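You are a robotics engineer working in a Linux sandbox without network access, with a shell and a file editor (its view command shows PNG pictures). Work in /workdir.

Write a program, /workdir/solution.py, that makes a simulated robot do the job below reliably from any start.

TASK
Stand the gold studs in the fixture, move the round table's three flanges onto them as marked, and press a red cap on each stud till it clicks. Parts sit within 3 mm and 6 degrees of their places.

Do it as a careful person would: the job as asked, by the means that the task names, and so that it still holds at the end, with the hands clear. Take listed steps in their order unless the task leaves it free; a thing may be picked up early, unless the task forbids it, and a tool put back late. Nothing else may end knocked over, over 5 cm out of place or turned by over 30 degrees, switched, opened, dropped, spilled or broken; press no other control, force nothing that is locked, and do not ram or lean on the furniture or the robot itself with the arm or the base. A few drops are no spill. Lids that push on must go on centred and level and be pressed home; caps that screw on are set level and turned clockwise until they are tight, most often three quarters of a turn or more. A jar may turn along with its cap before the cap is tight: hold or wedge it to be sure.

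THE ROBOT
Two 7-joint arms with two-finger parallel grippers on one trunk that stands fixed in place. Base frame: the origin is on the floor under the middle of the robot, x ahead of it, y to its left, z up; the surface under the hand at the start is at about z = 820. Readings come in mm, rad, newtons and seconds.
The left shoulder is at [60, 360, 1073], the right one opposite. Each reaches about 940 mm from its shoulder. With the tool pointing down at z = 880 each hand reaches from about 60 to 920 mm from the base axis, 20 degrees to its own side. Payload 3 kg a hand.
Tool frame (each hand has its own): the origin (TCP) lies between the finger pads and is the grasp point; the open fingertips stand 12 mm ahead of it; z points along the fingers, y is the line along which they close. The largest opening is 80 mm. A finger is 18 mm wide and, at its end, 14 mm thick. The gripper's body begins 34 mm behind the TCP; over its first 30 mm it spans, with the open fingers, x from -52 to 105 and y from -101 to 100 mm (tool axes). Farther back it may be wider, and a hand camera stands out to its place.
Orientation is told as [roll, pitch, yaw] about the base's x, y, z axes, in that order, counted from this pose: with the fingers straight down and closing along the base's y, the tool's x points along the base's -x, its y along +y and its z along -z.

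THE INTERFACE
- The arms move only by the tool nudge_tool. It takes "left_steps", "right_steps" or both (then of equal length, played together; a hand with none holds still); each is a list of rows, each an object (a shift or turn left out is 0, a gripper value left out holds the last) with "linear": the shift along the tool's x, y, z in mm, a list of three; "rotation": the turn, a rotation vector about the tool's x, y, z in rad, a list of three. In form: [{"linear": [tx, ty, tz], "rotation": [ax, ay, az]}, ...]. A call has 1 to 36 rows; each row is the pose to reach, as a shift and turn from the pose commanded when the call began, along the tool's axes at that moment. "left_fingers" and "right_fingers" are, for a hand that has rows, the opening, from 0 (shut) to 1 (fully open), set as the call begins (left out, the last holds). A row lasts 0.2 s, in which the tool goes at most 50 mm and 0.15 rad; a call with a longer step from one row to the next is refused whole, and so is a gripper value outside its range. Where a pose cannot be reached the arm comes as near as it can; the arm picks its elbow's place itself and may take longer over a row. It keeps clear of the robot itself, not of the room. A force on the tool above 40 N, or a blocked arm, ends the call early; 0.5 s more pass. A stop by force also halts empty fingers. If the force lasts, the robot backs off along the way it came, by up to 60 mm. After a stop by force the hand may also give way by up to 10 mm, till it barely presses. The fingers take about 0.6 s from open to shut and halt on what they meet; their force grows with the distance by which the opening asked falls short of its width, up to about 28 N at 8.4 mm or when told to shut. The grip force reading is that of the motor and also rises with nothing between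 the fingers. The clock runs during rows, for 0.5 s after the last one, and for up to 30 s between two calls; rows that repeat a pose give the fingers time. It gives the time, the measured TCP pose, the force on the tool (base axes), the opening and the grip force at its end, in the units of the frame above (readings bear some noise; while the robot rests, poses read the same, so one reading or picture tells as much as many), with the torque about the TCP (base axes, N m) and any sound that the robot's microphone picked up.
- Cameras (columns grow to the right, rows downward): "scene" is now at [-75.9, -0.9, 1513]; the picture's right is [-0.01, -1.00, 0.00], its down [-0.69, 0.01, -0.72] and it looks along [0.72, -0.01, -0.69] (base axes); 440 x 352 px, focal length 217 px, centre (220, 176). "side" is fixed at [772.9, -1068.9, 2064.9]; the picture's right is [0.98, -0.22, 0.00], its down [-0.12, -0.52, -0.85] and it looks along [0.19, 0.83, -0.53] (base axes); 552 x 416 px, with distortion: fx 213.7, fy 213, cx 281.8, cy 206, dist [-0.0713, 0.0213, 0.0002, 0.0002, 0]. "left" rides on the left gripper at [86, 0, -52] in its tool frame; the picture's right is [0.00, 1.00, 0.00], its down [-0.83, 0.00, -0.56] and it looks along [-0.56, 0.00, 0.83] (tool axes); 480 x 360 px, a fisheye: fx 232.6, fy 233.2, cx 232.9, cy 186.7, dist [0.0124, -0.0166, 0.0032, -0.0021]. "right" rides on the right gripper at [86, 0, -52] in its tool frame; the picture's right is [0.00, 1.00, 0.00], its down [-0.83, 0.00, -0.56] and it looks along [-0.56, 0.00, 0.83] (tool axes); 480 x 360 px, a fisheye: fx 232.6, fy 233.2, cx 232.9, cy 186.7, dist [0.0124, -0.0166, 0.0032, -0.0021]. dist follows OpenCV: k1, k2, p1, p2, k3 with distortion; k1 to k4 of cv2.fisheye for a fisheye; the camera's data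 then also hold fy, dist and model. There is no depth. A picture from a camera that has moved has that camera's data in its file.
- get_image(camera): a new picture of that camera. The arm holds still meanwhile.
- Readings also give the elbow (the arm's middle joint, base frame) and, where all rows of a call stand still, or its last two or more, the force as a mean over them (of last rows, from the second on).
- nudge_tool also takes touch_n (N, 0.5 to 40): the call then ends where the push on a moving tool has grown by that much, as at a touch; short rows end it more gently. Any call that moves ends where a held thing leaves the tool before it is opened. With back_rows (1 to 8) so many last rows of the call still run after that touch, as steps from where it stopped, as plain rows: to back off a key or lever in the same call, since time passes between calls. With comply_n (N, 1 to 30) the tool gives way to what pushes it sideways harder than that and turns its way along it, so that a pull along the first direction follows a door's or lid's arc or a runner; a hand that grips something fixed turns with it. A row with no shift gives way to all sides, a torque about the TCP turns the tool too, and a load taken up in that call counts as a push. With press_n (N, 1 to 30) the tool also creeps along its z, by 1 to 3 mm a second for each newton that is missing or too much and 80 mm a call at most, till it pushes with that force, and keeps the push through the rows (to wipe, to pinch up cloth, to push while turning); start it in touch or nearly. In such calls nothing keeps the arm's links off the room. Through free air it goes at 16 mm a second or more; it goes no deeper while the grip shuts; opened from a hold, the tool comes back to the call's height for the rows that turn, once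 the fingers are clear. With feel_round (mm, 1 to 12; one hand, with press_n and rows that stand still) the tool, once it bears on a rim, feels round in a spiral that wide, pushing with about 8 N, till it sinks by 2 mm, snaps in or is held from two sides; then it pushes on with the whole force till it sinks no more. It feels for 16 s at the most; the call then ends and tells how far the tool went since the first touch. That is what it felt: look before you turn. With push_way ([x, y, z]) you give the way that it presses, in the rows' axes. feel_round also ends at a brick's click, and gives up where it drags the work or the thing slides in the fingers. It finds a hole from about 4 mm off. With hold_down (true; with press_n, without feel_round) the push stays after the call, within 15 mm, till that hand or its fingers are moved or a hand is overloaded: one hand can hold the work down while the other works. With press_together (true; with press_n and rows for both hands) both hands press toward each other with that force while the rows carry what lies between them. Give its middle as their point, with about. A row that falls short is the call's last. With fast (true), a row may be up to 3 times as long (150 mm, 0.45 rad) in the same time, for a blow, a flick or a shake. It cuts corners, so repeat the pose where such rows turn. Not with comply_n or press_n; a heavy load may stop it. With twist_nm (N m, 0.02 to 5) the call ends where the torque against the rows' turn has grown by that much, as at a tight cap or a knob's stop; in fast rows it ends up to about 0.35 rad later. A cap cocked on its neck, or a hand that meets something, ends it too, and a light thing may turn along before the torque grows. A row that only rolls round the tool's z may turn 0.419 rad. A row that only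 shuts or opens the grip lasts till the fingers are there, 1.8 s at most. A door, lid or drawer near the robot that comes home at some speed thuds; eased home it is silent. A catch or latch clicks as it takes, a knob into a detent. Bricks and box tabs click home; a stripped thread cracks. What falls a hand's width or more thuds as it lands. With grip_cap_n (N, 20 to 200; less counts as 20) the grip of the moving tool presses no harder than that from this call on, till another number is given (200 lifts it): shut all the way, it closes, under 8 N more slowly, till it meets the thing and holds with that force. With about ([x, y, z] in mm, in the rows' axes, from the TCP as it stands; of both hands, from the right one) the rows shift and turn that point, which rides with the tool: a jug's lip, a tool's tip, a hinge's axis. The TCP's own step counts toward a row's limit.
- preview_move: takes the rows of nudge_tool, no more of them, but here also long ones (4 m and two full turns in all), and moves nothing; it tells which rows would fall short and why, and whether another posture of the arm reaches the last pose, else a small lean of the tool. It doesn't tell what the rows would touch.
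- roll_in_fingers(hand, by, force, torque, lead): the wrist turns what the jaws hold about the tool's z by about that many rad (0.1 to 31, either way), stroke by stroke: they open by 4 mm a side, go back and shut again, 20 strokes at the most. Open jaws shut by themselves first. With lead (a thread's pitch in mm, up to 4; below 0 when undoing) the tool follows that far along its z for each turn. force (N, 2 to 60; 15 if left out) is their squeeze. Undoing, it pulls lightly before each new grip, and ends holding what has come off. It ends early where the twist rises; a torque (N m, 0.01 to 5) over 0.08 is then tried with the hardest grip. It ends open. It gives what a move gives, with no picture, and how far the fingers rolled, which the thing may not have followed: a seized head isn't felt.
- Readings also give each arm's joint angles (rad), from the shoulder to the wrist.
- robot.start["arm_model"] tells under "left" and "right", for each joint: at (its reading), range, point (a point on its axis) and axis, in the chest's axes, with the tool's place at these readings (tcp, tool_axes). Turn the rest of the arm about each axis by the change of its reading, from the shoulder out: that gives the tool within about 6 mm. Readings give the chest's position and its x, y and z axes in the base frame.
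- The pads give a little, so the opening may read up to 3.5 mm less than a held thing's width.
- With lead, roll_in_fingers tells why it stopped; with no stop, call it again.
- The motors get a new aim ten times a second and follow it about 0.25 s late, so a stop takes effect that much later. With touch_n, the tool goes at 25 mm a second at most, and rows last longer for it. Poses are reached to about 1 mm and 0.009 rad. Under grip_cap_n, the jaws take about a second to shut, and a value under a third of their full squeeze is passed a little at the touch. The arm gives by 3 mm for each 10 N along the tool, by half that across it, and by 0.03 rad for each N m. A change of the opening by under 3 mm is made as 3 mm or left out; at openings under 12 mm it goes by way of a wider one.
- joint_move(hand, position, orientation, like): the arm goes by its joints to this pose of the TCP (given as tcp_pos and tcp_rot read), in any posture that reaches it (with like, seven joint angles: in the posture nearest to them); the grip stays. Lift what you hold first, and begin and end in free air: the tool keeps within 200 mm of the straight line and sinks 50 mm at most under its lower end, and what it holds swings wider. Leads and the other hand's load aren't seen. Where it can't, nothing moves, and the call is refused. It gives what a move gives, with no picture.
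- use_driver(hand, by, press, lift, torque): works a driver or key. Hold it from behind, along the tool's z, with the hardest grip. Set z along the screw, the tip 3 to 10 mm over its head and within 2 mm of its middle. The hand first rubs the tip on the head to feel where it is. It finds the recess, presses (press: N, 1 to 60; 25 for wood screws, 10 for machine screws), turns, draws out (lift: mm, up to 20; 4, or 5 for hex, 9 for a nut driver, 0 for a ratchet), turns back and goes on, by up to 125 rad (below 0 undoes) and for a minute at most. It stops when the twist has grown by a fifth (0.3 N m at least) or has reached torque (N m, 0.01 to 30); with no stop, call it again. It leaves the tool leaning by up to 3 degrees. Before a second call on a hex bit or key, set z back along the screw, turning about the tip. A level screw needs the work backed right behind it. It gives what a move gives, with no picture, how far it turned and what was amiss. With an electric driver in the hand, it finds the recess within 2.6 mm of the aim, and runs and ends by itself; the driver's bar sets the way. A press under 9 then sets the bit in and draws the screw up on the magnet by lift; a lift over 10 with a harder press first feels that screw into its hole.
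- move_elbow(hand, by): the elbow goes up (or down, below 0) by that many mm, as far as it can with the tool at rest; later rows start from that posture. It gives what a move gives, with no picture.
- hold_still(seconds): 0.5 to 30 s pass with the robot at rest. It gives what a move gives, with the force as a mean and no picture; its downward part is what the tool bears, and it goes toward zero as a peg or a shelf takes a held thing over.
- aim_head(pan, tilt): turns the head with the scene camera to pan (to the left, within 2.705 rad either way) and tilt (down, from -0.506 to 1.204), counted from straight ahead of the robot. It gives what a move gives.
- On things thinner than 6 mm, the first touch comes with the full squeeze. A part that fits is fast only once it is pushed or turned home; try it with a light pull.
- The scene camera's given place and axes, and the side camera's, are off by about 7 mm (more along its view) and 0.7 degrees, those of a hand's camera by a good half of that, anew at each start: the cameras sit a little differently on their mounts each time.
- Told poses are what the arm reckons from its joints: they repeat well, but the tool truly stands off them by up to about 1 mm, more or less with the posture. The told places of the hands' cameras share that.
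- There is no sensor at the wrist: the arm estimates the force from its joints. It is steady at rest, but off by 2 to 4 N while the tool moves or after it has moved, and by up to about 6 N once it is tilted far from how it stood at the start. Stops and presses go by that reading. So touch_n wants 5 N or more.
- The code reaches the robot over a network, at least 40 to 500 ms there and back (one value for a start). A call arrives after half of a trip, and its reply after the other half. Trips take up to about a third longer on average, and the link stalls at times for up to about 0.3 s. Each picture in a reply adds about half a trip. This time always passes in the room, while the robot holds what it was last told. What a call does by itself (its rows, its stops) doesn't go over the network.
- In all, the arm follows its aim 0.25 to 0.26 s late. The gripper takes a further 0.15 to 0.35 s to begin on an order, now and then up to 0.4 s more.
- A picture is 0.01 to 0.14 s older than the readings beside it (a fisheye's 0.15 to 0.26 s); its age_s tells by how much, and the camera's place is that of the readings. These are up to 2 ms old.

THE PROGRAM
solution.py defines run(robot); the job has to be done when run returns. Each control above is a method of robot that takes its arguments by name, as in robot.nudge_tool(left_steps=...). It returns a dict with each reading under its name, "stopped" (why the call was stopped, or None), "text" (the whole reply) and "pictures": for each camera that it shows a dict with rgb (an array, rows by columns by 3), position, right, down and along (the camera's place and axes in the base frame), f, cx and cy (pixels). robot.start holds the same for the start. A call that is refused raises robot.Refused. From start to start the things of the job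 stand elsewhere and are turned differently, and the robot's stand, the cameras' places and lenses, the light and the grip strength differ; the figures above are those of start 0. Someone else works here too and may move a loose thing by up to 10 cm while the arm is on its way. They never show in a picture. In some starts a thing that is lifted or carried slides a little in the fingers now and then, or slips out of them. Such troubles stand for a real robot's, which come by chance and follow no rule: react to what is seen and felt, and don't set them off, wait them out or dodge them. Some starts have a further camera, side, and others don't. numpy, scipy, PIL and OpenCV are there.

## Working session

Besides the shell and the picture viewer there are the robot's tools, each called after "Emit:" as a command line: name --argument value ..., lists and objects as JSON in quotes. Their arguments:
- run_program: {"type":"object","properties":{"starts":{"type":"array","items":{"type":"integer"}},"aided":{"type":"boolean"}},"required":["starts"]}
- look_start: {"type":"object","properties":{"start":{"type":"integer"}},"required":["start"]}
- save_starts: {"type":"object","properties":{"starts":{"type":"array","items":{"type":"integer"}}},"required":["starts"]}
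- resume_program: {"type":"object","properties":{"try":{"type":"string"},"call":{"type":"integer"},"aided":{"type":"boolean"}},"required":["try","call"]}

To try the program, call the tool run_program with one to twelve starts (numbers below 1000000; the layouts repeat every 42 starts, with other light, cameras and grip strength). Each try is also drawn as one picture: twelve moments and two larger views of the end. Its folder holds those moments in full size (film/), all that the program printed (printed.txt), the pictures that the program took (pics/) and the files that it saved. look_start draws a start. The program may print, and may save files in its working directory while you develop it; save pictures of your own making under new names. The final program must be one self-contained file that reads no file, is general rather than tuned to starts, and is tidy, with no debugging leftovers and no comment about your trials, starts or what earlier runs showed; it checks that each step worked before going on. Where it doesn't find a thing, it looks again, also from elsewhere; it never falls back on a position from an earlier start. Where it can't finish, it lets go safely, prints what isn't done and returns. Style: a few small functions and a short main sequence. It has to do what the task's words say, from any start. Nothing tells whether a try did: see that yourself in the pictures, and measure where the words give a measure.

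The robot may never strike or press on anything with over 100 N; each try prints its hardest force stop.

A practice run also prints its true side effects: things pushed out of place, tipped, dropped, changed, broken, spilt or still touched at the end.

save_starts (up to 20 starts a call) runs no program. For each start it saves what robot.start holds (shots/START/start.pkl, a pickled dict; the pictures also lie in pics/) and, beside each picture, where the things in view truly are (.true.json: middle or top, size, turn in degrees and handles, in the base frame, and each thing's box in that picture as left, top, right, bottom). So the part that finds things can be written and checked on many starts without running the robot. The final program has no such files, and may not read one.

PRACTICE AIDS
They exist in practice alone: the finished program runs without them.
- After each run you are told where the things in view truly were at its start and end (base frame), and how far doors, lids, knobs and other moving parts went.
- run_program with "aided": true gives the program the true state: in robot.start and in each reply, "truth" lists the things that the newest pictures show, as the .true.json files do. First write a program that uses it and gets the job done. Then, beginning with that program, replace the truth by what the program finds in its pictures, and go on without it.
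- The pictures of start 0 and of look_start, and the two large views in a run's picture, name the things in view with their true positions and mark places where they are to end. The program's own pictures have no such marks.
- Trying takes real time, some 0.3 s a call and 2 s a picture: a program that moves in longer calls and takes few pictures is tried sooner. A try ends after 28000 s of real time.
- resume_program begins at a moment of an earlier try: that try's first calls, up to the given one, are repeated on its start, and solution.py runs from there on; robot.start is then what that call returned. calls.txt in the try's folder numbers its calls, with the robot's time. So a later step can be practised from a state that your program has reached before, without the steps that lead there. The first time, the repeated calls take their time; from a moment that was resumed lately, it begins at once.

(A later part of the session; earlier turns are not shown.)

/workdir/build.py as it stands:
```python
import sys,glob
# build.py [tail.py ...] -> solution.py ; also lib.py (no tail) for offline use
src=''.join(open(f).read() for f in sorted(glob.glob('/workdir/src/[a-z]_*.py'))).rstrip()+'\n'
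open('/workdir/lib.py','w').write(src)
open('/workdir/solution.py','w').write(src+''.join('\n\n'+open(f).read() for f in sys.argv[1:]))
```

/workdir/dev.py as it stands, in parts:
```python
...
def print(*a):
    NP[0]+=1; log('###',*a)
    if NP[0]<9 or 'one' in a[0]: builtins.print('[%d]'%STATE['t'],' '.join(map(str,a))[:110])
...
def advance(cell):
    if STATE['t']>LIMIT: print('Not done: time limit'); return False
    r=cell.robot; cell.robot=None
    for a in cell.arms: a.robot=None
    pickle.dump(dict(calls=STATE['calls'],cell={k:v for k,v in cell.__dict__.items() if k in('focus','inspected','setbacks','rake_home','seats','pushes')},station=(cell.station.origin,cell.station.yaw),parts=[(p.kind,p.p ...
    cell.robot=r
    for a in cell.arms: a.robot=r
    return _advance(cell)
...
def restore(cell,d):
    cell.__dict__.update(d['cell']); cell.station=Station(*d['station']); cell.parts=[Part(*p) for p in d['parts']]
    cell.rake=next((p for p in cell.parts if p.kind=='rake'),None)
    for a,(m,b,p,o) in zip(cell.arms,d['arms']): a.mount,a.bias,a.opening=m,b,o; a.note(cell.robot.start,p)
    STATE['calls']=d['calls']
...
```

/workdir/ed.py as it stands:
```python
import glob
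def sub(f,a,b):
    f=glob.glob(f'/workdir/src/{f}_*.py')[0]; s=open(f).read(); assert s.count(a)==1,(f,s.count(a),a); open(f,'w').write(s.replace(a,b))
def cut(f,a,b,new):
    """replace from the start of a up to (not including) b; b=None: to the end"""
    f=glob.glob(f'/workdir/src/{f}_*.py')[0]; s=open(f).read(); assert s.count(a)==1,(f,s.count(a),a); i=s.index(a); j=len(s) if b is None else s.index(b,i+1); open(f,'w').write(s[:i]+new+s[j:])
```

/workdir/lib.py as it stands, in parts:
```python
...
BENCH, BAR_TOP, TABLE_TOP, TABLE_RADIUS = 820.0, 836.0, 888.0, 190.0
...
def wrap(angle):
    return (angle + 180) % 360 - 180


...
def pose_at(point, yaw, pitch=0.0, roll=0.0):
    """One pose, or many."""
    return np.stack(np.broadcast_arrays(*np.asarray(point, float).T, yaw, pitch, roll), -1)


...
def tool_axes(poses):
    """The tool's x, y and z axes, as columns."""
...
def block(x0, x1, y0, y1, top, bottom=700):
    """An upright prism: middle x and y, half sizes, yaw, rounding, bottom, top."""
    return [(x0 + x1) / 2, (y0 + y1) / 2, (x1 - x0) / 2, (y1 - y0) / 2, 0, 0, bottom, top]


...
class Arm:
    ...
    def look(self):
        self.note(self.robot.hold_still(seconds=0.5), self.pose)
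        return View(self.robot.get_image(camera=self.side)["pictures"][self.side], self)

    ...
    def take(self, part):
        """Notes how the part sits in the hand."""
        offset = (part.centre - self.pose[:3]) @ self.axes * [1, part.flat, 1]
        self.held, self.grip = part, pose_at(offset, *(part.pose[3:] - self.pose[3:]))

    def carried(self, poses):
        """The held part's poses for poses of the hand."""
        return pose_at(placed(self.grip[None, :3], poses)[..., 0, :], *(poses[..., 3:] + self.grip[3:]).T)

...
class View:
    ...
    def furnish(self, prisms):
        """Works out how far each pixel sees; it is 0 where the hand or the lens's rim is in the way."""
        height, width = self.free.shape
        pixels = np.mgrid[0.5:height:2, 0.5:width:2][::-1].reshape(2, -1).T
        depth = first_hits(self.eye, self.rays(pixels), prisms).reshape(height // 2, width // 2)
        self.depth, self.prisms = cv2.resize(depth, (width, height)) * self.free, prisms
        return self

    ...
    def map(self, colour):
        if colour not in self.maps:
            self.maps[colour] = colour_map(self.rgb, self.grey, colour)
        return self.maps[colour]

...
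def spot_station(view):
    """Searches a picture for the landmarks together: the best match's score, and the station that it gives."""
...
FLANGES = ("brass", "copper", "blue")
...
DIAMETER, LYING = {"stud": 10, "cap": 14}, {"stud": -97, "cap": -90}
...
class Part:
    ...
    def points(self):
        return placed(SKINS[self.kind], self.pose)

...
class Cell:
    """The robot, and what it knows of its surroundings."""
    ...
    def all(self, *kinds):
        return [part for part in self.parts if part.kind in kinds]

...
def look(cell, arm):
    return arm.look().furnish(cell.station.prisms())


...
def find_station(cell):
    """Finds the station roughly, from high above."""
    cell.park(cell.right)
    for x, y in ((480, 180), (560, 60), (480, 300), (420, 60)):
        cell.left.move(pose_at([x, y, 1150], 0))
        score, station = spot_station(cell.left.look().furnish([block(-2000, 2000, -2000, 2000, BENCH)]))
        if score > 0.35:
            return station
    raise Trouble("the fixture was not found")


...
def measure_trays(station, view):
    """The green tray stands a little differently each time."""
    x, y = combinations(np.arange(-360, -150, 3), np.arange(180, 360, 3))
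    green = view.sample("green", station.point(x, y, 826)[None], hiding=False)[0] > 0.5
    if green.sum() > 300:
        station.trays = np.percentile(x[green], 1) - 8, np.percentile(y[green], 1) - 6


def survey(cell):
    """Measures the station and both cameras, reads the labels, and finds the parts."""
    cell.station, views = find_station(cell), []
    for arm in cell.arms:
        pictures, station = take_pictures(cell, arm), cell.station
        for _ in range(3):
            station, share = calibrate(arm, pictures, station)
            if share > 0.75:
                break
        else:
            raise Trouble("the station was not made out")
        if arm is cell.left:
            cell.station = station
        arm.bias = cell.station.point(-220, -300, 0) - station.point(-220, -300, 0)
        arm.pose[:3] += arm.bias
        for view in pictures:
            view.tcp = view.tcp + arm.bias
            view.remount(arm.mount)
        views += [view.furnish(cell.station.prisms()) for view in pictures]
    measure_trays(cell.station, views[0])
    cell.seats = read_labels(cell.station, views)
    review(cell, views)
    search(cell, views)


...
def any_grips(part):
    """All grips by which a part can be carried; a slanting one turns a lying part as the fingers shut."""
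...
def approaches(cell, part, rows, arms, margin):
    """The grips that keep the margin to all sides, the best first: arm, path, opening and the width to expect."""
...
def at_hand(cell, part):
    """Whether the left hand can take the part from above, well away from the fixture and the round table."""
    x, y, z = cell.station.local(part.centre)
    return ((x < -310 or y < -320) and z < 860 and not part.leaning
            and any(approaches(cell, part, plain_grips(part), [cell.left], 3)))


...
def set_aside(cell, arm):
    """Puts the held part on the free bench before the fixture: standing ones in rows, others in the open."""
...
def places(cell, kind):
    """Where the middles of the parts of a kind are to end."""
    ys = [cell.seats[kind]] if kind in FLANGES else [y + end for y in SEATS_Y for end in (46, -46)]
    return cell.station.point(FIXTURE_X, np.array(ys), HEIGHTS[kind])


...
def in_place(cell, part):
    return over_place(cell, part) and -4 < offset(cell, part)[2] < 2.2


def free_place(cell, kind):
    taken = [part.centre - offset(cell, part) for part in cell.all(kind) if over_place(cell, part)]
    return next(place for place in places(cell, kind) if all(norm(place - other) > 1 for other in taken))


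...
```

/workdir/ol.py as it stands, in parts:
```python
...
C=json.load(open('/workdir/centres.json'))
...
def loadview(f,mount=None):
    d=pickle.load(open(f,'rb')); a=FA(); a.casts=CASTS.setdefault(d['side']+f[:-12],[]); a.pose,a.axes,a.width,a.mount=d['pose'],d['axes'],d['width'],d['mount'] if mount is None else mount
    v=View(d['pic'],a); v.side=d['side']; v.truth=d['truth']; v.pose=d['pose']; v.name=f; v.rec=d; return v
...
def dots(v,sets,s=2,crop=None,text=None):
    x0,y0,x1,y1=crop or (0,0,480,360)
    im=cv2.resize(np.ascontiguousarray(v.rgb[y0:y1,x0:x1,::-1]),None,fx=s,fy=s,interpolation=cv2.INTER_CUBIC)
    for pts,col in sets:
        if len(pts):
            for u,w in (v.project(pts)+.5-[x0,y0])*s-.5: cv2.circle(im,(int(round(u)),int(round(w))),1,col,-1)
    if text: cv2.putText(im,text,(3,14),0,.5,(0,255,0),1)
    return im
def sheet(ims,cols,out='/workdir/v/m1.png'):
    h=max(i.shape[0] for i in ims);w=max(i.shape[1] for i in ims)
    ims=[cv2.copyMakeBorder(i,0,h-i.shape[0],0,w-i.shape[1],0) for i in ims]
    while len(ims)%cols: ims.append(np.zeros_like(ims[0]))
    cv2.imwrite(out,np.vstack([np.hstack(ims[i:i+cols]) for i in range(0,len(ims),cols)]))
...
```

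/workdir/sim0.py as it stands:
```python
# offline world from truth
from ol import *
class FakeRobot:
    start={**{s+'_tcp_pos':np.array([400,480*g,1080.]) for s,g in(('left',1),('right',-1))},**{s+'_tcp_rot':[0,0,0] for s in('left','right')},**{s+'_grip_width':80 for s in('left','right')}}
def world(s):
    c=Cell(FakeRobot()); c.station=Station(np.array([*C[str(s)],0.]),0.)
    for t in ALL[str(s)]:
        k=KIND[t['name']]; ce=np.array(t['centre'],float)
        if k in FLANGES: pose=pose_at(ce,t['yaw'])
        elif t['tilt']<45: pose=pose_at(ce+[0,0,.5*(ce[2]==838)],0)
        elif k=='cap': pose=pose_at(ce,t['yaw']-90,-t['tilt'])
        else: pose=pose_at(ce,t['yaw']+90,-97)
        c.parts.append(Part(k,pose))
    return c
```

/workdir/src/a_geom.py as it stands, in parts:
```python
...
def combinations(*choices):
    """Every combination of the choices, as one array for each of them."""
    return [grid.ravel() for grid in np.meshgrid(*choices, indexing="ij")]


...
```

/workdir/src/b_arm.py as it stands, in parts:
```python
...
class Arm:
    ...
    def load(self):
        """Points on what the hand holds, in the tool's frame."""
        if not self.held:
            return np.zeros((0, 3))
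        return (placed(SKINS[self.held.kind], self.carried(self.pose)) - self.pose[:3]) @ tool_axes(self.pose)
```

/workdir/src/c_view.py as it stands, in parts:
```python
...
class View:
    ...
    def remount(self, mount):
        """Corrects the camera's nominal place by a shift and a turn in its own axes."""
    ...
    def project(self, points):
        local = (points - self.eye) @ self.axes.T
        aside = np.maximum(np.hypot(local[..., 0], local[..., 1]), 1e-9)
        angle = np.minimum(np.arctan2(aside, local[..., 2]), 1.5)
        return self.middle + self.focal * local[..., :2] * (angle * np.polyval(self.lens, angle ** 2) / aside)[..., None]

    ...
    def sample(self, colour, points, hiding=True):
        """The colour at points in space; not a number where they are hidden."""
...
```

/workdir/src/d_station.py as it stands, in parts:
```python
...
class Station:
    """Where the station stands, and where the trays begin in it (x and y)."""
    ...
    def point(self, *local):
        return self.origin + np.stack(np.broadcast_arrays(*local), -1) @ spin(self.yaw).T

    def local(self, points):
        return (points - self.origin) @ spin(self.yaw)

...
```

```bash
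cd /workdir && python build.py >/dev/null; cat > t_x.py <<'EOF'
from sim0 import *
ims=[]
for run in sorted(glob.glob('runs/03[23]_*')):
    st=sorted(glob.glob(f'{run}/state*.pkl'))
    if not st: continue
    d=pickle.load(open(st[0],'rb')); S=Station(*d['station'])
    V=[loadview(f'{run}/view00{k}.pkl') for k in (0,1,2,3)]
    v=V[1]
    for w in V: w.remount(d['arms'][0][0])
    measure_trays(S,v)
    x, y = combinations(np.arange(-360, -150, 3), np.arange(180, 360, 3))
    g=v.sample("green", S.point(x, y, 826)[None], hiding=False)[0]
    tr=[t for f in sorted(glob.glob(f'{run}/view00*.pkl')) for t in pickle.load(open(f,'rb'))['truth'] or [] if 'green' in t['name']]
    print(run[5:],S.trays,np.nanpercentile(g,[50,75,90,99]),[(S.local(np.array(t['centre'],float))[:2].round(),t['yaw'],t.get('size')) for t in tr[:1]])
    if S.trays==(-300,215) or len(ims)<2: ims.append(dots(v,[(S.point(np.r_[-360,-150,-150,-360],np.r_[180,180,360,360],826),(0,0,255))],1,text=run[5:]))
sheet(ims,3)
EOF
python t_x.py
```

```text
032_start100 (-300, 215) [0.   0.02 0.04 0.06] []
032_start101 (-300, 215) [0.   0.02 0.03 0.18] []
032_start105 (np.float64(-335.0), np.float64(207.0)) [0.97 1.   1.   1.  ] []
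032_start108 (-300, 215) [0.01 0.06 0.69 1.  ] []
032_start114 (np.float64(-220.79), np.float64(207.0)) [0.   0.03 1.   1.  ] []
032_start115 (np.float64(-227.0), np.float64(222.0)) [0.  0.2 1.  1. ] []
032_start122 (np.float64(-278.0), np.float64(204.0)) [0.02 1.   1.   1.  ] []
032_start124 (np.float64(-281.0), np.float64(216.0)) [0.04 1.   1.   1.  ] []
032_start125 (np.float64(-260.0), np.float64(231.0)) [0.   0.99 1.   1.  ] []
032_start96 (np.float64(-281.0), np.float64(210.0)) [0.01 1.   1.   1.  ] []
032_start98 (np.float64(-272.15), np.float64(237.0)) [0.   0.03 0.42 1.  ] []
032_start99 (np.float64(-230.0), np.float64(231.0)) [0.   0.05 1.   1.  ] []
033_start151 (np.float64(-254.0), np.float64(201.0)) [0.02 0.99 1.   1.  ] []
033_start154 (np.float64(-302.0), np.float64(222.0)) [0.09 1.   1.   1.  ] []
033_start155 (np.float64(-269.0), np.float64(234.0)) [0.01 1.   1.   1.  ] []
033_start158 (np.float64(-257.0), np.float64(213.0)) [0.01 0.99 1.   1.  ] []
033_start159 (-300, 215) [0.02 0.04 0.06 0.95] []
```

View /workdir/v/m1.png

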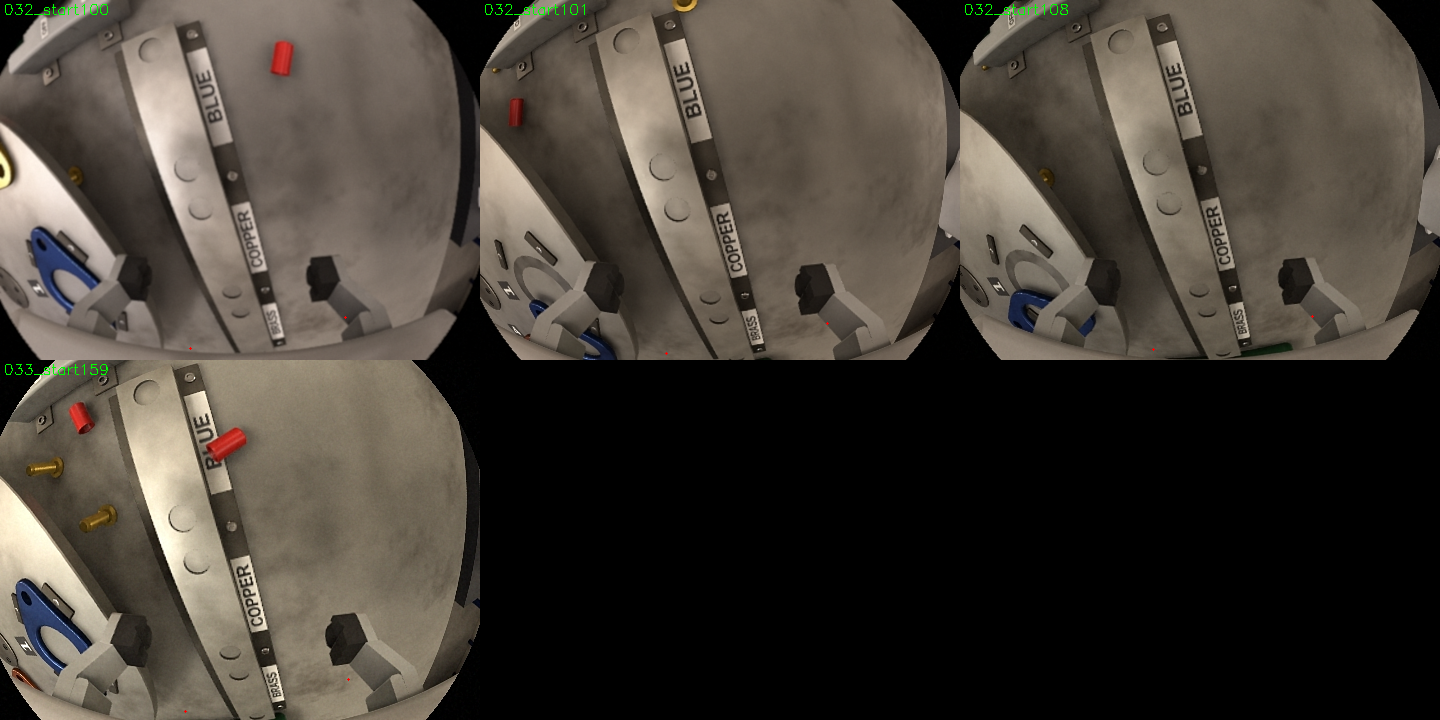

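```bash
cd /workdir && cat > t_x.py <<'EOF'
from sim0 import *
ims=[]
for run in sorted(glob.glob('runs/03[23]_*')):
    st=sorted(glob.glob(f'{run}/state*.pkl'))
    if not st: continue
    d=pickle.load(open(st[0],'rb')); S=Station(*d['station'])
    V=[loadview(f'{run}/view00{k}.pkl') for k in (0,1,2,3)]
    for w in V: w.remount(d['arms'][0][0])
    measure_trays(S,V[1]); a=np.round(S.trays); S.trays=(-300,215)
    v=V[0]; measure_trays(S,v)
    print(run[5:],S.origin,a,np.round(S.trays))
    x0,y0=S.trays
    u,w=v.project(S.point(-240,220,826)).astype(int); u=np.clip(u,70,410); w=np.clip(w,60,300)
    ims.append(dots(v,[(S.point(np.r_[x0+0*np.arange(8),x0+np.arange(8)*20],np.r_[y0+np.arange(8)*20,y0+0*np.arange(8)],822),(0,0,255))],2,(u-70,w-60,u+70,w+60),text=run[5:]))
sheet(ims,6)
EOF
python t_x.py
```

```text
032_start100 [865.1  224.94   0.  ] [-300  215] [-278.  234.]
032_start101 [764.94 225.14   0.  ] [-300  215] [-296.  231.]
032_start105 [815.28 275.45   0.  ] [-335.  207.] [-329.  207.]
032_start108 [765.44 224.8    0.  ] [-300  215] [-338.  213.]
032_start114 [915.19 125.75   0.  ] [-221.  207.] [-229.  210.]
032_start115 [864.54 326.43   0.  ] [-227.  222.] [-230.  225.]
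032_start122 [915.05 324.5    0.  ] [-278.  204.] [-278.  207.]
032_start124 [815.26 275.13   0.  ] [-281.  216.] [-278.  219.]
032_start125 [814.75 275.41   0.  ] [-260.  231.] [-260.  237.]
032_start96 [714.88 275.58   0.  ] [-281.  210.] [-278.  213.]
032_start98 [815.33  75.37   0.  ] [-272.  237.] [-272.  240.]
032_start99 [865.41 125.6    0.  ] [-230.  231.] [-248.  236.]
033_start151 [764.3  324.36   0.  ] [-254.  201.] [-257.  204.]
033_start154 [815.02 274.25   0.  ] [-302.  222.] [-299.  222.]
033_start155 [715.39 275.11   0.  ] [-269.  234.] [-272.  237.]
033_start158 [714.79 274.24   0.  ] [-257.  213.] [-260.  216.]
033_start159 [865.07 225.2    0.  ] [-300  215] [-281.  216.]
```

View /workdir/v/m1.png

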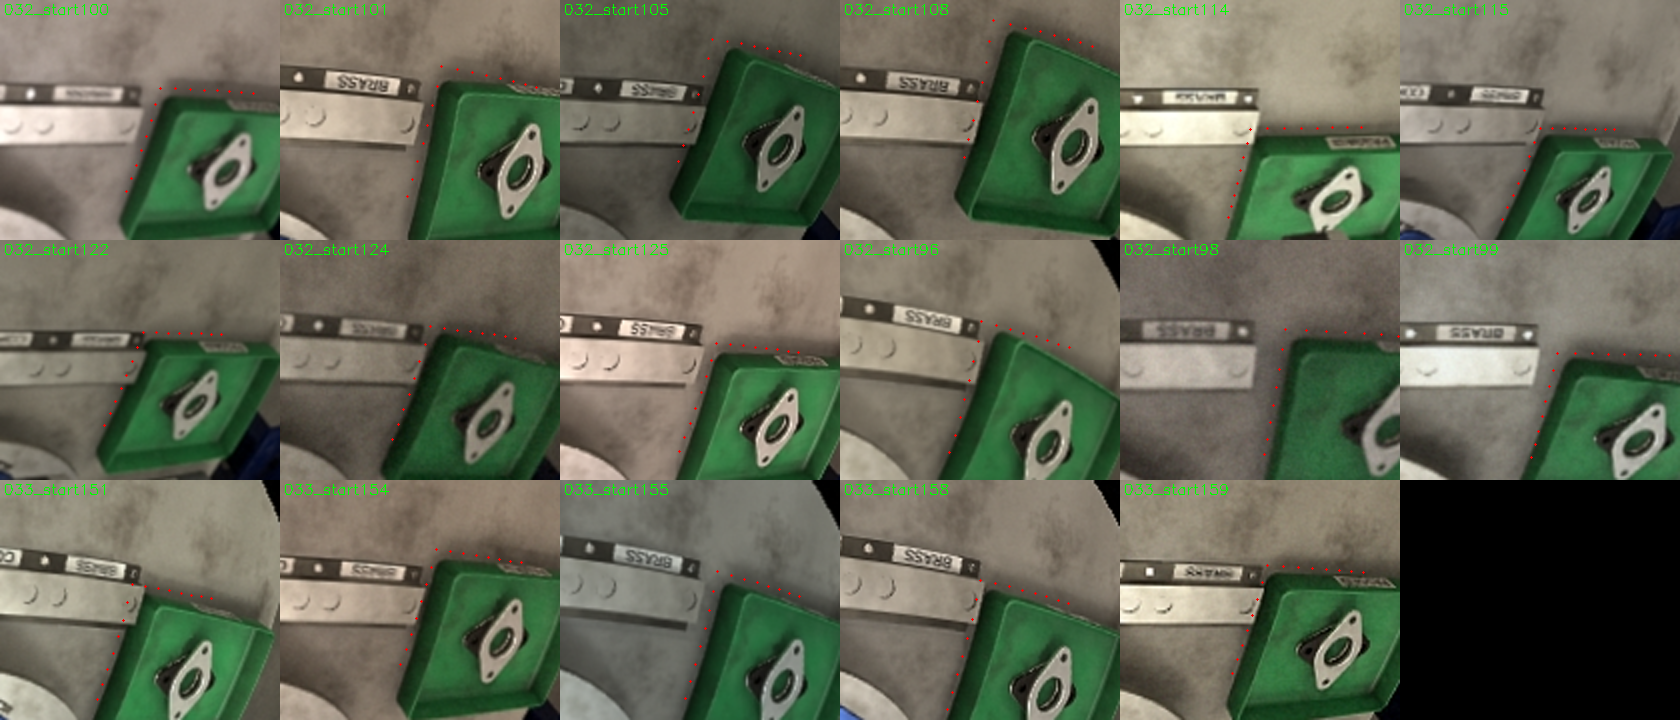

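```bash
cd /workdir && python - <<'EOF'
from ed import *
sub('g','''    """Finds the station roughly, from high above."""''','''    """Finds the station roughly, from high above; also gives the picture."""''')
sub('g','''        score, station = spot_station(cell.left.look().furnish([block(-2000, 2000, -2000, 2000, BENCH)]))
        if score > 0.35:
            return station
''','''        view = cell.left.look().furnish([block(-2000, 2000, -2000, 2000, BENCH)])
        score, station = spot_station(view)
        if score > 0.35:
            return station, view
''')
sub('g','''np.percentile(x[green], 1) - 8, np.percentile(y[green], 1) - 6''','''np.percentile(x[green], 1) - 8, max(np.percentile(y[green], 1) - 4, 214)''')
sub('g','''    cell.station, views = find_station(cell), []''','''    (cell.station, overview), views = find_station(cell), []''')
sub('g','''    measure_trays(cell.station, views[0])''','''    overview.remount(cell.left.mount)
    measure_trays(cell.station, overview)''')
s=open('dev.py').read()
s=s.replace("station=(cell.station.origin,cell.station.yaw),","station=(cell.station.origin,cell.station.yaw),trays=cell.station.trays,").replace("cell.station=Station(*d['station']);","cell.station=Station(*d['station']); cell.station.trays=d.get('trays',(-300,215));")
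open('dev.py','w').write(s)
EOF
python build.py; cat > t_put.py <<'EOF'
# offline: set_aside choices for a whole layout
from sim0 import *
import lib,sys
class Done(Exception): pass
def begin(self,options):
    o=next(iter(options),None)
    if o is None: return None
    raise Done(o)
Cell.begin=begin
def nm(c,p): return '%s%s(%d,%d)'%(p.kind[:3],'L'*int(p.lying),*c.station.local(p.centre)[:2])
for s in map(int,sys.argv[1].split(',')):
    c=world(s); out=[]; tmax=0
    c.station.trays=(-335,214)
    for a in c.arms: a.pose=a.rest+[1,1,10,0,0,0]
    for it in range(40):
        todo=[p for p in c.all('stud','cap') if not at_hand(c,p)]
        done=False
        for p in todo:
            o=next(approaches(c,p,any_grips(p),c.arms,2.4),None)
            if not o: continue
            arm,path,op,w=o; arm.pose=path[-1].copy(); arm.axes=tool_axes(arm.pose); arm.width=w; a=nm(c,p)
            if not p.flat: p.pose[3]+=wrap(2*(arm.pose[3]-p.pose[3]))/2
            c.parts.remove(p); arm.take(p); arm.pose=path[1].copy(); arm.axes=tool_axes(arm.pose); p.pose=arm.carried(arm.pose)
            t=time.time()
            try: set_aside(c,arm)
            except Done as d:
                pose=d.args[0][1][-1]; p.pose=arm.carried(pose); p.pose[4:]=LYING[p.kind] if p.lying else 0,0; p.pose[2]+=BENCH-p.points()[:,2].min()
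            tmax=max(tmax,time.time()-t); arm.held=None; c.parts.append(p); out.append(a+'>'+arm.side[0]+nm(c,p)[3:]); done=True; break
        if not done: break
    for p in [p for p in c.all('stud') if at_hand(c,p)]: p.pose=pose_at(free_place(c,'stud'),0)
    for p in c.all(*FLANGES):
        o=next(approaches(c,p,any_grips(p),c.arms,2.4),None)
        if not o: out.append('NO '+nm(c,p)); continue
        arm,path,op,w=o; arm.pose=path[-1].copy(); arm.axes=tool_axes(arm.pose); arm.width=w; a=nm(c,p)
        c.parts.remove(p); arm.take(p); arm.pose=path[1].copy(); arm.axes=tool_axes(arm.pose); p.pose=arm.carried(arm.pose)
        t=time.time()
        try: set_aside(c,arm)
        except Done as d:
            pose=d.args[0][1][-1]; p.pose=arm.carried(pose); p.pose[4:]=0,0; p.pose[2]+=BENCH-p.points()[:,2].min()
        tmax=max(tmax,time.time()-t); arm.held=None; c.parts.append(p); out.append(a+'>'+arm.side[0]+nm(c,p)[3:]+('' if at_hand(c,p) else 'NOTATHAND')); p.pose=pose_at(places(c,p.kind)[0],90) if c.seats else p.pose; c.parts.remove(p)
    print(s,C[str(s)],'tmax %.1f'%tmax,len(out),' '.join(out),'LEFT',[nm(c,p) for p in c.all('stud','cap') if not at_hand(c,p) and not in_place(c,p)],flush=True)
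EOF
python -c "
import json; C=json.load(open('centres.json')); print({k:v for k,v in C.items() if v[0]<720 or v[0]>900})"; (timeout 500 python t_put.py 0,12,29 > /tmp/p0.txt 2>&1 &); timeout 500 python t_put.py 32,30,14 > /tmp/p1.txt 2>&1; sleep 10; cat /tmp/p0.txt /tmp/p1.txt
```

```text
{'3': [715, 175], '12': [715, 275], '23': [915.0, 275.0], '29': [715, 275], '30': [915.0, 125.0], '32': [715, 275], '34': [715.0, 175.0], '37': [915.0, 225.0], '38': [915.0, 325.0]}
0 [815.0, 275.0] tmax 1.0 19 stuL(-181,-8)>rL(-385,-126) stu(-164,-57)>r(-430,-192) stu(-268,-240)>l(-430,-236) stu(-241,-290)>l(-430,-280) stu(-160,-536)>r(-430,-346) stu(-90,-254)>r(-430,-390) capL(-143,-480)>rL(-340,-720) capL(-102,-340)>lL(-385,-522) capL(-112,-485)>rL(-340,-214) capL(-89,-185)>lL(-385,-16) capL(-265,-600)>r(-430,-500) stuL(-385,-126)>r(-430,-434) capL(-340,-720)>r(-385,-456) capL(-385,-522)>l(-385,-390) capL(-340,-214)>r(-430,-148) capL(-385,-16)>r(-385,-148) bra(-67,-79)>l(-430,-280) cop(17,83)>l(-430,-280) blu(-131,69)>l(-430,-280) LEFT ['capL(-212,-168)']
12 [715, 275] tmax 0.2 9 stu(-265,-623)>r(-430,-302) stu(-133,-176)>r(-430,-258) stu(-258,-263)>l(-430,-346) capL(-216,-482)>r(-430,-478) capL(-274,-204)>r(-430,-390) capL(-150,-593)>r(-430,-434) bra(52,-131)>l(-385,-258) cop(0,142)>l(-385,-258) blu(-95,-12)>l(-385,-258) LEFT ['stu(-97,-141)', 'capL(-90,-254)', 'capL(-138,-106)', 'capL(-169,18)']
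29 [715, 275] tmax 0.9 18 stu(-87,-214)>l(-430,-302) stu(-153,-100)>l(-430,-346) stu(-257,-186)>l(-430,-390) stu(-175,-579)>r(-430,-258) capL(-165,-501)>rL(-430,-104) capL(-249,-583)>rL(-340,-214) capL(-254,-450)>r(-430,-500) capL(-273,-257)>rL(-340,-126) capL(-174,-365)>rL(-385,-170) capL(-236,-242)>rL(-385,-236) capL(-430,-104)>r(-430,-434) capL(-340,-214)>r(-385,-280) capL(-340,-126)>r(-385,-346) capL(-385,-170)>r(-385,-478) capL(-385,-236)>r(-385,-412) bra(41,-143)>l(-340,-214) cop(-31,143)>l(-340,-214) blu(-99,31)>l(-340,-214) LEFT []
32 [715, 275] tmax 0.3 15 stu(-230,-562)>r(-430,-280) stu(-173,-94)>r(-430,-324) capL(-116,-498)>rL(-385,-104) capL(-281,-193)>rL(-385,-192) capL(-227,-354)>lL(-430,-478) capL(-271,-239)>lL(-340,-478) capL(-238,-619)>r(-430,-434) capL(-164,-512)>r(-430,-390) capL(-385,-104)>r(-385,-258) capL(-385,-192)>l(-385,-368) capL(-430,-478)>l(-430,-478) capL(-340,-478)>r(-385,-456) bra(66,-135)>l(-340,-192) cop(-15,108)>l(-340,-192) blu(-123,40)>l(-339,-192) LEFT []
30 [915.0, 125.0] tmax 0.3 17 stu(-207,-61)>l(-430,-60) stu(-175,-358)>r(-430,-346) stu(-113,-486)>r(-430,-302) stu(-234,-564)>r(-430,-258) capL(-193,-531)>rL(-340,-654) capL(-278,-297)>rL(-385,-522) capL(-222,-394)>rL(-385,-170) capL(-286,-449)>rL(-340,-280) capL(-120,-563)>r(-430,-148) capL(-198,-604)>r(-430,-214) capL(-340,-654)>r(-430,-104) capL(-385,-522)>r(-430,-16) capL(-385,-170)>r(-430,71) capL(-340,-280)>l(-430,138) bra(-12,-99)>l(-340,-258) cop(36,119)>l(-430,-346) blu(-128,0)>l(-430,-346) LEFT ['stu(-115,-113)', 'stu(-110,-56)']
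14 [815.0, 75.0] tmax 0.9 15 stu(-127,-535)>r(-430,-148) stu(-280,-555)>r(-430,-104) stuL(-299,-130)>r(-430,-192) stu(-107,-606)>r(-430,-60) capL(-173,-54)>lL(-385,49) capL(-181,-441)>rL(-340,-610) capL(-283,-218)>rL(-340,-258) capL(-272,-170)>rL(-385,-720) capL(-385,49)>r(-430,-16) capL(-340,-610)>r(-430,-302) capL(-340,-258)>l(-430,-258) capL(-385,-720)>r(-430,27) bra(18,-84)>r(-385,-126) cop(13,86)>l(-385,-126) blu(-138,17)>l(-384,-126) LEFT ['stu(-125,-74)', 'capL(-163,-176)', 'capL(-97,-293)', 'stuL(-88,-266)']
```

```bash
cd /workdir && python build.py dev.py && python -c "import ast;ast.parse(open('solution.py').read())"
```

```text
(no output)
```

Emit:
run_program --starts '[182,208,198,180,189,199,185,192,184,183,209,206]' --aided true

```text
start 182: the program ran to its end; ended at 2777 s after 1895 calls; force stops 0; side effects: none; picture: runs/034_start182/film.png
truly, at the start (base frame, mm): gold stud middle [688.0, -460.0, 838.0], turned 60.0 degrees; gold stud middle [535.0, -480.0, 838.0], turned -107.0 degrees; gold stud middle [516.0, -55.0, 827.0], turned -116.0 degrees; gold stud middle [708.0, -531.0, 838.0], turned -36.0 degrees; gold stud middle [727.0, -191.0, 827.0], turned -4.0 degrees; brass flange middle [833.0, -9.0, 893.0], turned 45.0 degrees; copper flange middle [828.0, 161.0, 893.0], turned -84.0 degrees; blue flange middle [677.0, 93.0, 894.0], turned -40.0 degrees; red thread cap middle [642.0, 21.0, 827.0], turned 111.0 degrees; red thread cap middle [634.0, -366.0, 827.0], turned -149.0 degrees; red thread cap middle [652.0, -101.0, 827.0], turned -120.0 degrees; red thread cap middle [532.0, -143.0, 827.0], turned -73.0 degrees; red thread cap middle [543.0, -95.0, 827.0], turned 106.0 degrees; round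 table index button middle [631.0, -209.0, 865.0], slid to -0.0 (shut 0.0, open 4.0); round table power switch middle [631.0, -148.0, 872.0], turned to 0.0 degrees (shut 0.0, open 90.0); stud middle [711.0, -325.0, 840.0], turned -87.0 degrees
truly, at the end (base frame, mm): gold stud middle [575.0, 21.0, 851.0], turned 43.0 degrees; gold stud middle [575.0, 146.0, 851.0], turned 0.0 degrees; gold stud middle [576.0, 271.0, 851.0], turned -100.0 degrees; gold stud middle [575.0, 54.0, 851.0], turned 49.0 degrees; gold stud middle [576.0, 179.0, 851.0], turned -47.0 degrees; gold stud middle [575.0, -71.0, 851.0], turned 49.0 degrees; brass flange middle [833.0, -9.0, 893.0], turned 45.0 degrees; copper flange middle [828.0, 161.0, 893.0], turned -84.0 degrees; blue flange middle [677.0, 93.0, 894.0], turned -40.0 degrees; red thread cap middle [429.0, 147.0, 832.0], turned 165.0 degrees; red thread cap middle [389.0, -138.0, 832.0], turned -17.0 degrees; red thread cap middle [432.0, 103.0, 832.0], turned 136.0 degrees; red thread cap middle [432.0, -183.0, 832.0], turned 63.0 degrees; red thread cap middle [384.0, 60.0, 832.0], turned 138.0 degrees; red thread cap middle [386.0, 102.0, 832.0], turned 16.0 degrees; zinc-plated flange middle [643.0, 450.0, 839.0], turned 180.0 degrees
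truly, parts that move: round table index button slides from 0 (shut) to 4 (open) mm: -0 at the start, -0 to -0 on the way, -0 at the end; round table power switch turns from 0 (shut) to 90 (open) degrees: 0 at the start, 0 to 0 on the way, -0 at the end; small round table turns from 0 (shut) to 360 (open) degrees: -0 at the start, -0 to -0 on the way, -0 at the end; gauge plunger slides from 0 (shut) to 70 (open) mm: 0 at the start, 0 to 0 on the way, 0 at the end; upper bench drawer slides from 0 (shut) to 360 (open) mm: 0 at the start, 0 to 0 on the way, 0 at the end; scale power button slides from 0 (shut) to 4 (open) mm: -0 at the start, -0 to -0 on the way, -0 at the end; first press button slides from 0 (shut) to 4 (open) mm: -0 at the start, -0 to -0 on the way, -0 at the end; reset button slides from 0 (shut) to 4 (open) mm: -0 at the start, -0 to -0 on the way, -0 at the end
[149] Setback: a stud has slipped out
[291] Setback: a cap has slipped out
[1015] Setback: a cap has slipped out
[1043] Setback: a cap has slipped out
[2443] Setback: the hand met something on its way to a cap
[2777] Not done: 1 brass flange not in place, 1 copper flange not in place, 1 blue flange not in place, 6 cap not in

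start 208: the program ran to its end; ended at 4019 s after 2456 calls; force stops 2, the hardest at 40 N; side effects: none; picture: runs/034_start208/film.png
truly, at the start (base frame, mm): gold stud middle [728.0, 154.0, 838.0], turned -96.0 degrees; gold stud middle [700.0, 237.0, 838.0], turned -23.0 degrees; gold stud middle [571.0, 59.0, 838.0], turned -15.0 degrees; gold stud middle [658.0, -248.0, 838.0], turned 16.0 degrees; gold stud middle [639.0, -193.0, 838.0], turned 8.0 degrees; gold stud middle [574.0, -311.0, 838.0], turned -146.0 degrees; brass flange middle [815.0, 147.0, 891.0], turned 0.0 degrees; copper flange middle [846.0, 386.0, 894.0], turned -35.0 degrees; blue flange middle [687.0, 275.0, 891.0], turned -90.0 degrees; red thread cap middle [665.0, -305.0, 827.0], turned -10.0 degrees; red thread cap middle [564.0, -350.0, 827.0], turned 69.0 degrees; red thread cap middle [677.0, -216.0, 827.0], turned -92.0 degrees; red thread cap middle [663.0, -61.0, 827.0], turned -139.0 degrees; red thread cap middle [643.0, 161.0, 827.0], turned -75.0 degrees; red thread cap middle [693.0, 154.0, 827.0], turned 177.0 degrees; stud middle [699.0, -139.0, 841.0], turned 88.0 degrees
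truly, at the end (base frame, mm): brass flange middle [576.0, 426.0, 839.0], turned 91.0 degrees; copper flange middle [575.0, 300.0, 839.0], turned -90.0 degrees; blue flange middle [575.0, 175.0, 839.0], turned -90.0 degrees; red thread cap middle [575.0, 345.0, 860.0], turned -15.0 degrees; red thread cap middle [575.0, 253.0, 860.0], turned 105.0 degrees; red thread cap middle [576.0, 221.0, 860.0], turned -161.0 degrees; red thread cap middle [575.0, 128.0, 860.0], turned -147.0 degrees; zinc-plated flange middle [645.0, 626.0, 839.0], turned 175.0 degrees; blackened flange middle [645.0, 626.0, 833.0], turned 85.0 degrees; green tray middle [645.0, 626.0, 840.0], turned -95.0 degrees; steel flange middle [645.0, 626.0, 827.0], turned -93.0 degrees; bare studded flange middle [634.0, -665.0, 837.0], turned -98.0 degrees; studded test flange middle [720.0, -550.0, 837.0], turned -87.0 degrees; hole gauge middle [740.0, -410.0, 835.0], turned -90.0 degrees
truly, parts that move: small round table turns from 0 (shut) to 360 (open) degrees: 0 at the start, 0 to 0 on the way, -0 at the end; round table power switch turns from 0 (shut) to 90 (open) degrees: 0 at the start, 0 to 1.1 on the way, 0.6 at the end; round table index button slides from 0 (shut) to 4 (open) mm: -0 at the start, -0 to -0 on the way, -0 at the end; scale power button slides from 0 (shut) to 4 (open) mm: -0 at the start, -0 to -0 on the way, -0 at the end; scale pan slides from 0 (shut) to 8 (open) mm: -0 at the start, -0 to -0 on the way, -0 at the end; gauge plunger slides from 0 (shut) to 70 (open) mm: 0 at the start, 0 to 0 on the way, 0 at the end; arbor press ram slides from 0 (shut) to 42 (open) mm: 0 at the start, 0 to 0 on the way, 0 at the end; upper bench drawer slides from 0 (shut) to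 360 (open) mm: 0 at the start, 0 to 0 on the way, 0 at the end
[504] Setback: a cap is not where it was
[1467] Setback: a rake has slipped out
[1518] Setback: a rake was not made out
[1553] Setback: a rake was not made out
[1641] Setback: a stud has slipped out
[2691] Setback: not all parts were found (cap)
[3027] Setback: not all parts were found (cap)
[3430] Setback: not all parts were found (cap)
[4013] Not done: time limit
[4019] Not done: 1 cap not in place

start 198: the program ran to its end; ended at 1848 s after 1185 calls; force stops 1, the hardest at 40 N; side effects: none; picture: runs/034_start198/film.png
truly, at the start (base frame, mm): gold stud middle [708.0, 64.0, 842.0], turned 176.0 degrees; gold stud middle [740.0, -233.0, 838.0], turned -160.0 degrees; gold stud middle [800.0, 12.0, 838.0], turned -178.0 degrees; gold stud middle [802.0, -361.0, 838.0], turned 40.0 degrees; gold stud middle [681.0, -439.0, 838.0], turned 89.0 degrees; brass flange middle [903.0, 26.0, 893.0], turned 75.0 degrees; copper flange middle [951.0, 244.0, 894.0], turned -110.0 degrees; blue flange middle [787.0, 125.0, 891.0], turned -90.0 degrees; red thread cap middle [722.0, -406.0, 827.0], turned -11.0 degrees; red thread cap middle [637.0, -172.0, 827.0], turned -94.0 degrees; red thread cap middle [693.0, -269.0, 835.0], turned -122.0 degrees; red thread cap middle [629.0, -324.0, 827.0], turned -171.0 degrees; red thread cap middle [795.0, -438.0, 827.0], turned 26.0 degrees; red thread cap middle [717.0, -479.0, 827.0], turned 130.0 degrees; round table power switch middle [731.0, -98.0, 872.0], turned to 0.0 degrees (shut 0.0, open 90.0); small round table middle [915.0, 125.0, 882.0], turned to -0.0 degrees (shut 0.0, open 360.0)
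truly, at the end (base frame, mm): gold stud middle [676.0, 104.0, 851.0], turned -135.0 degrees; gold stud middle [676.0, 196.0, 851.0], turned 139.0 degrees; gold stud middle [676.0, 71.0, 851.0], turned -112.0 degrees; gold stud middle [676.0, 229.0, 851.0], turned -15.0 degrees; brass flange middle [675.0, 275.0, 839.0], turned 90.0 degrees; copper flange middle [675.0, 151.0, 839.0], turned -89.0 degrees; blue flange middle [676.0, 26.0, 839.0], turned -89.0 degrees; red thread cap middle [676.0, 196.0, 860.0], turned -45.0 degrees; red thread cap middle [676.0, 71.0, 860.0], turned -135.0 degrees; red thread cap middle [676.0, -21.0, 860.0], turned -169.0 degrees; red thread cap middle [676.0, 104.0, 860.0], turned 105.0 degrees; red thread cap middle [676.0, 229.0, 860.0], turned -135.0 degrees; red thread cap middle [676.0, 321.0, 860.0], turned 104.0 degrees
truly, parts that move: round table power switch turns from 0 (shut) to 90 (open) degrees: 0 at the start, 0 to 1 on the way, 1 at the end; small round table turns from 0 (shut) to 360 (open) degrees: -0 at the start, -0 to -0 on the way, 0 at the end; round table index button slides from 0 (shut) to 4 (open) mm: -0 at the start, -0 to -0 on the way, -0 at the end; gauge plunger slides from 0 (shut) to 70 (open) mm: 0 at the start, 0 to 0 on the way, 0 at the end; arbor press ram slides from 0 (shut) to 42 (open) mm: 0 at the start, 0 to 0 on the way, 0 at the end; upper bench drawer slides from 0 (shut) to 360 (open) mm: 0 at the start, 0 to 0 on the way, 0 at the end; scale pan slides from 0 (shut) to 8 (open) mm: -0 at the start, -0 to -0 on the way, -0 at the end; lower bench drawer slides from 0 (shut) to 360 (open) mm: 0 at the start, 0 to 0 on the way, 0 at the end
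[353] Setback: the right hand did not get there (out of reach)
[1176] Setback: the hand met something on its way to a stud
[1848] Done.

start 180: the program ran to its end; ended at 1570 s after 971 calls; force stops 0; side effects: none; picture: runs/034_start180/film.png
truly, at the start (base frame, mm): gold stud middle [478.0, -269.0, 838.0], turned -83.0 degrees; gold stud middle [450.0, -349.0, 838.0], turned 13.0 degrees; gold stud middle [582.0, 99.0, 841.0], turned 80.0 degrees; gold stud middle [618.0, 134.0, 838.0], turned -144.0 degrees; gold stud middle [600.0, -223.0, 838.0], turned 159.0 degrees; gold stud middle [457.0, 12.0, 838.0], turned 34.0 degrees; brass flange middle [767.0, 144.0, 894.0], turned -155.0 degrees; copper flange middle [715.0, 417.0, 894.0], turned 162.0 degrees; blue flange middle [620.0, 263.0, 894.0], turned -80.0 degrees; red thread cap middle [625.0, 20.0, 827.0], turned 80.0 degrees; red thread cap middle [577.0, 169.0, 827.0], turned 14.0 degrees; red thread cap middle [499.0, -207.0, 835.0], turned 161.0 degrees; red thread cap middle [441.0, 70.0, 827.0], turned 87.0 degrees; red thread cap middle [564.0, -318.0, 827.0], turned 150.0 degrees; gauge plunger middle [803.0, -315.0, 1027.0], slid to 0.0 (shut 0.0, open 70.0); small round table middle [715.0, 275.0, 882.0], turned to -0.0 degrees (shut 0.0, open 360.0)
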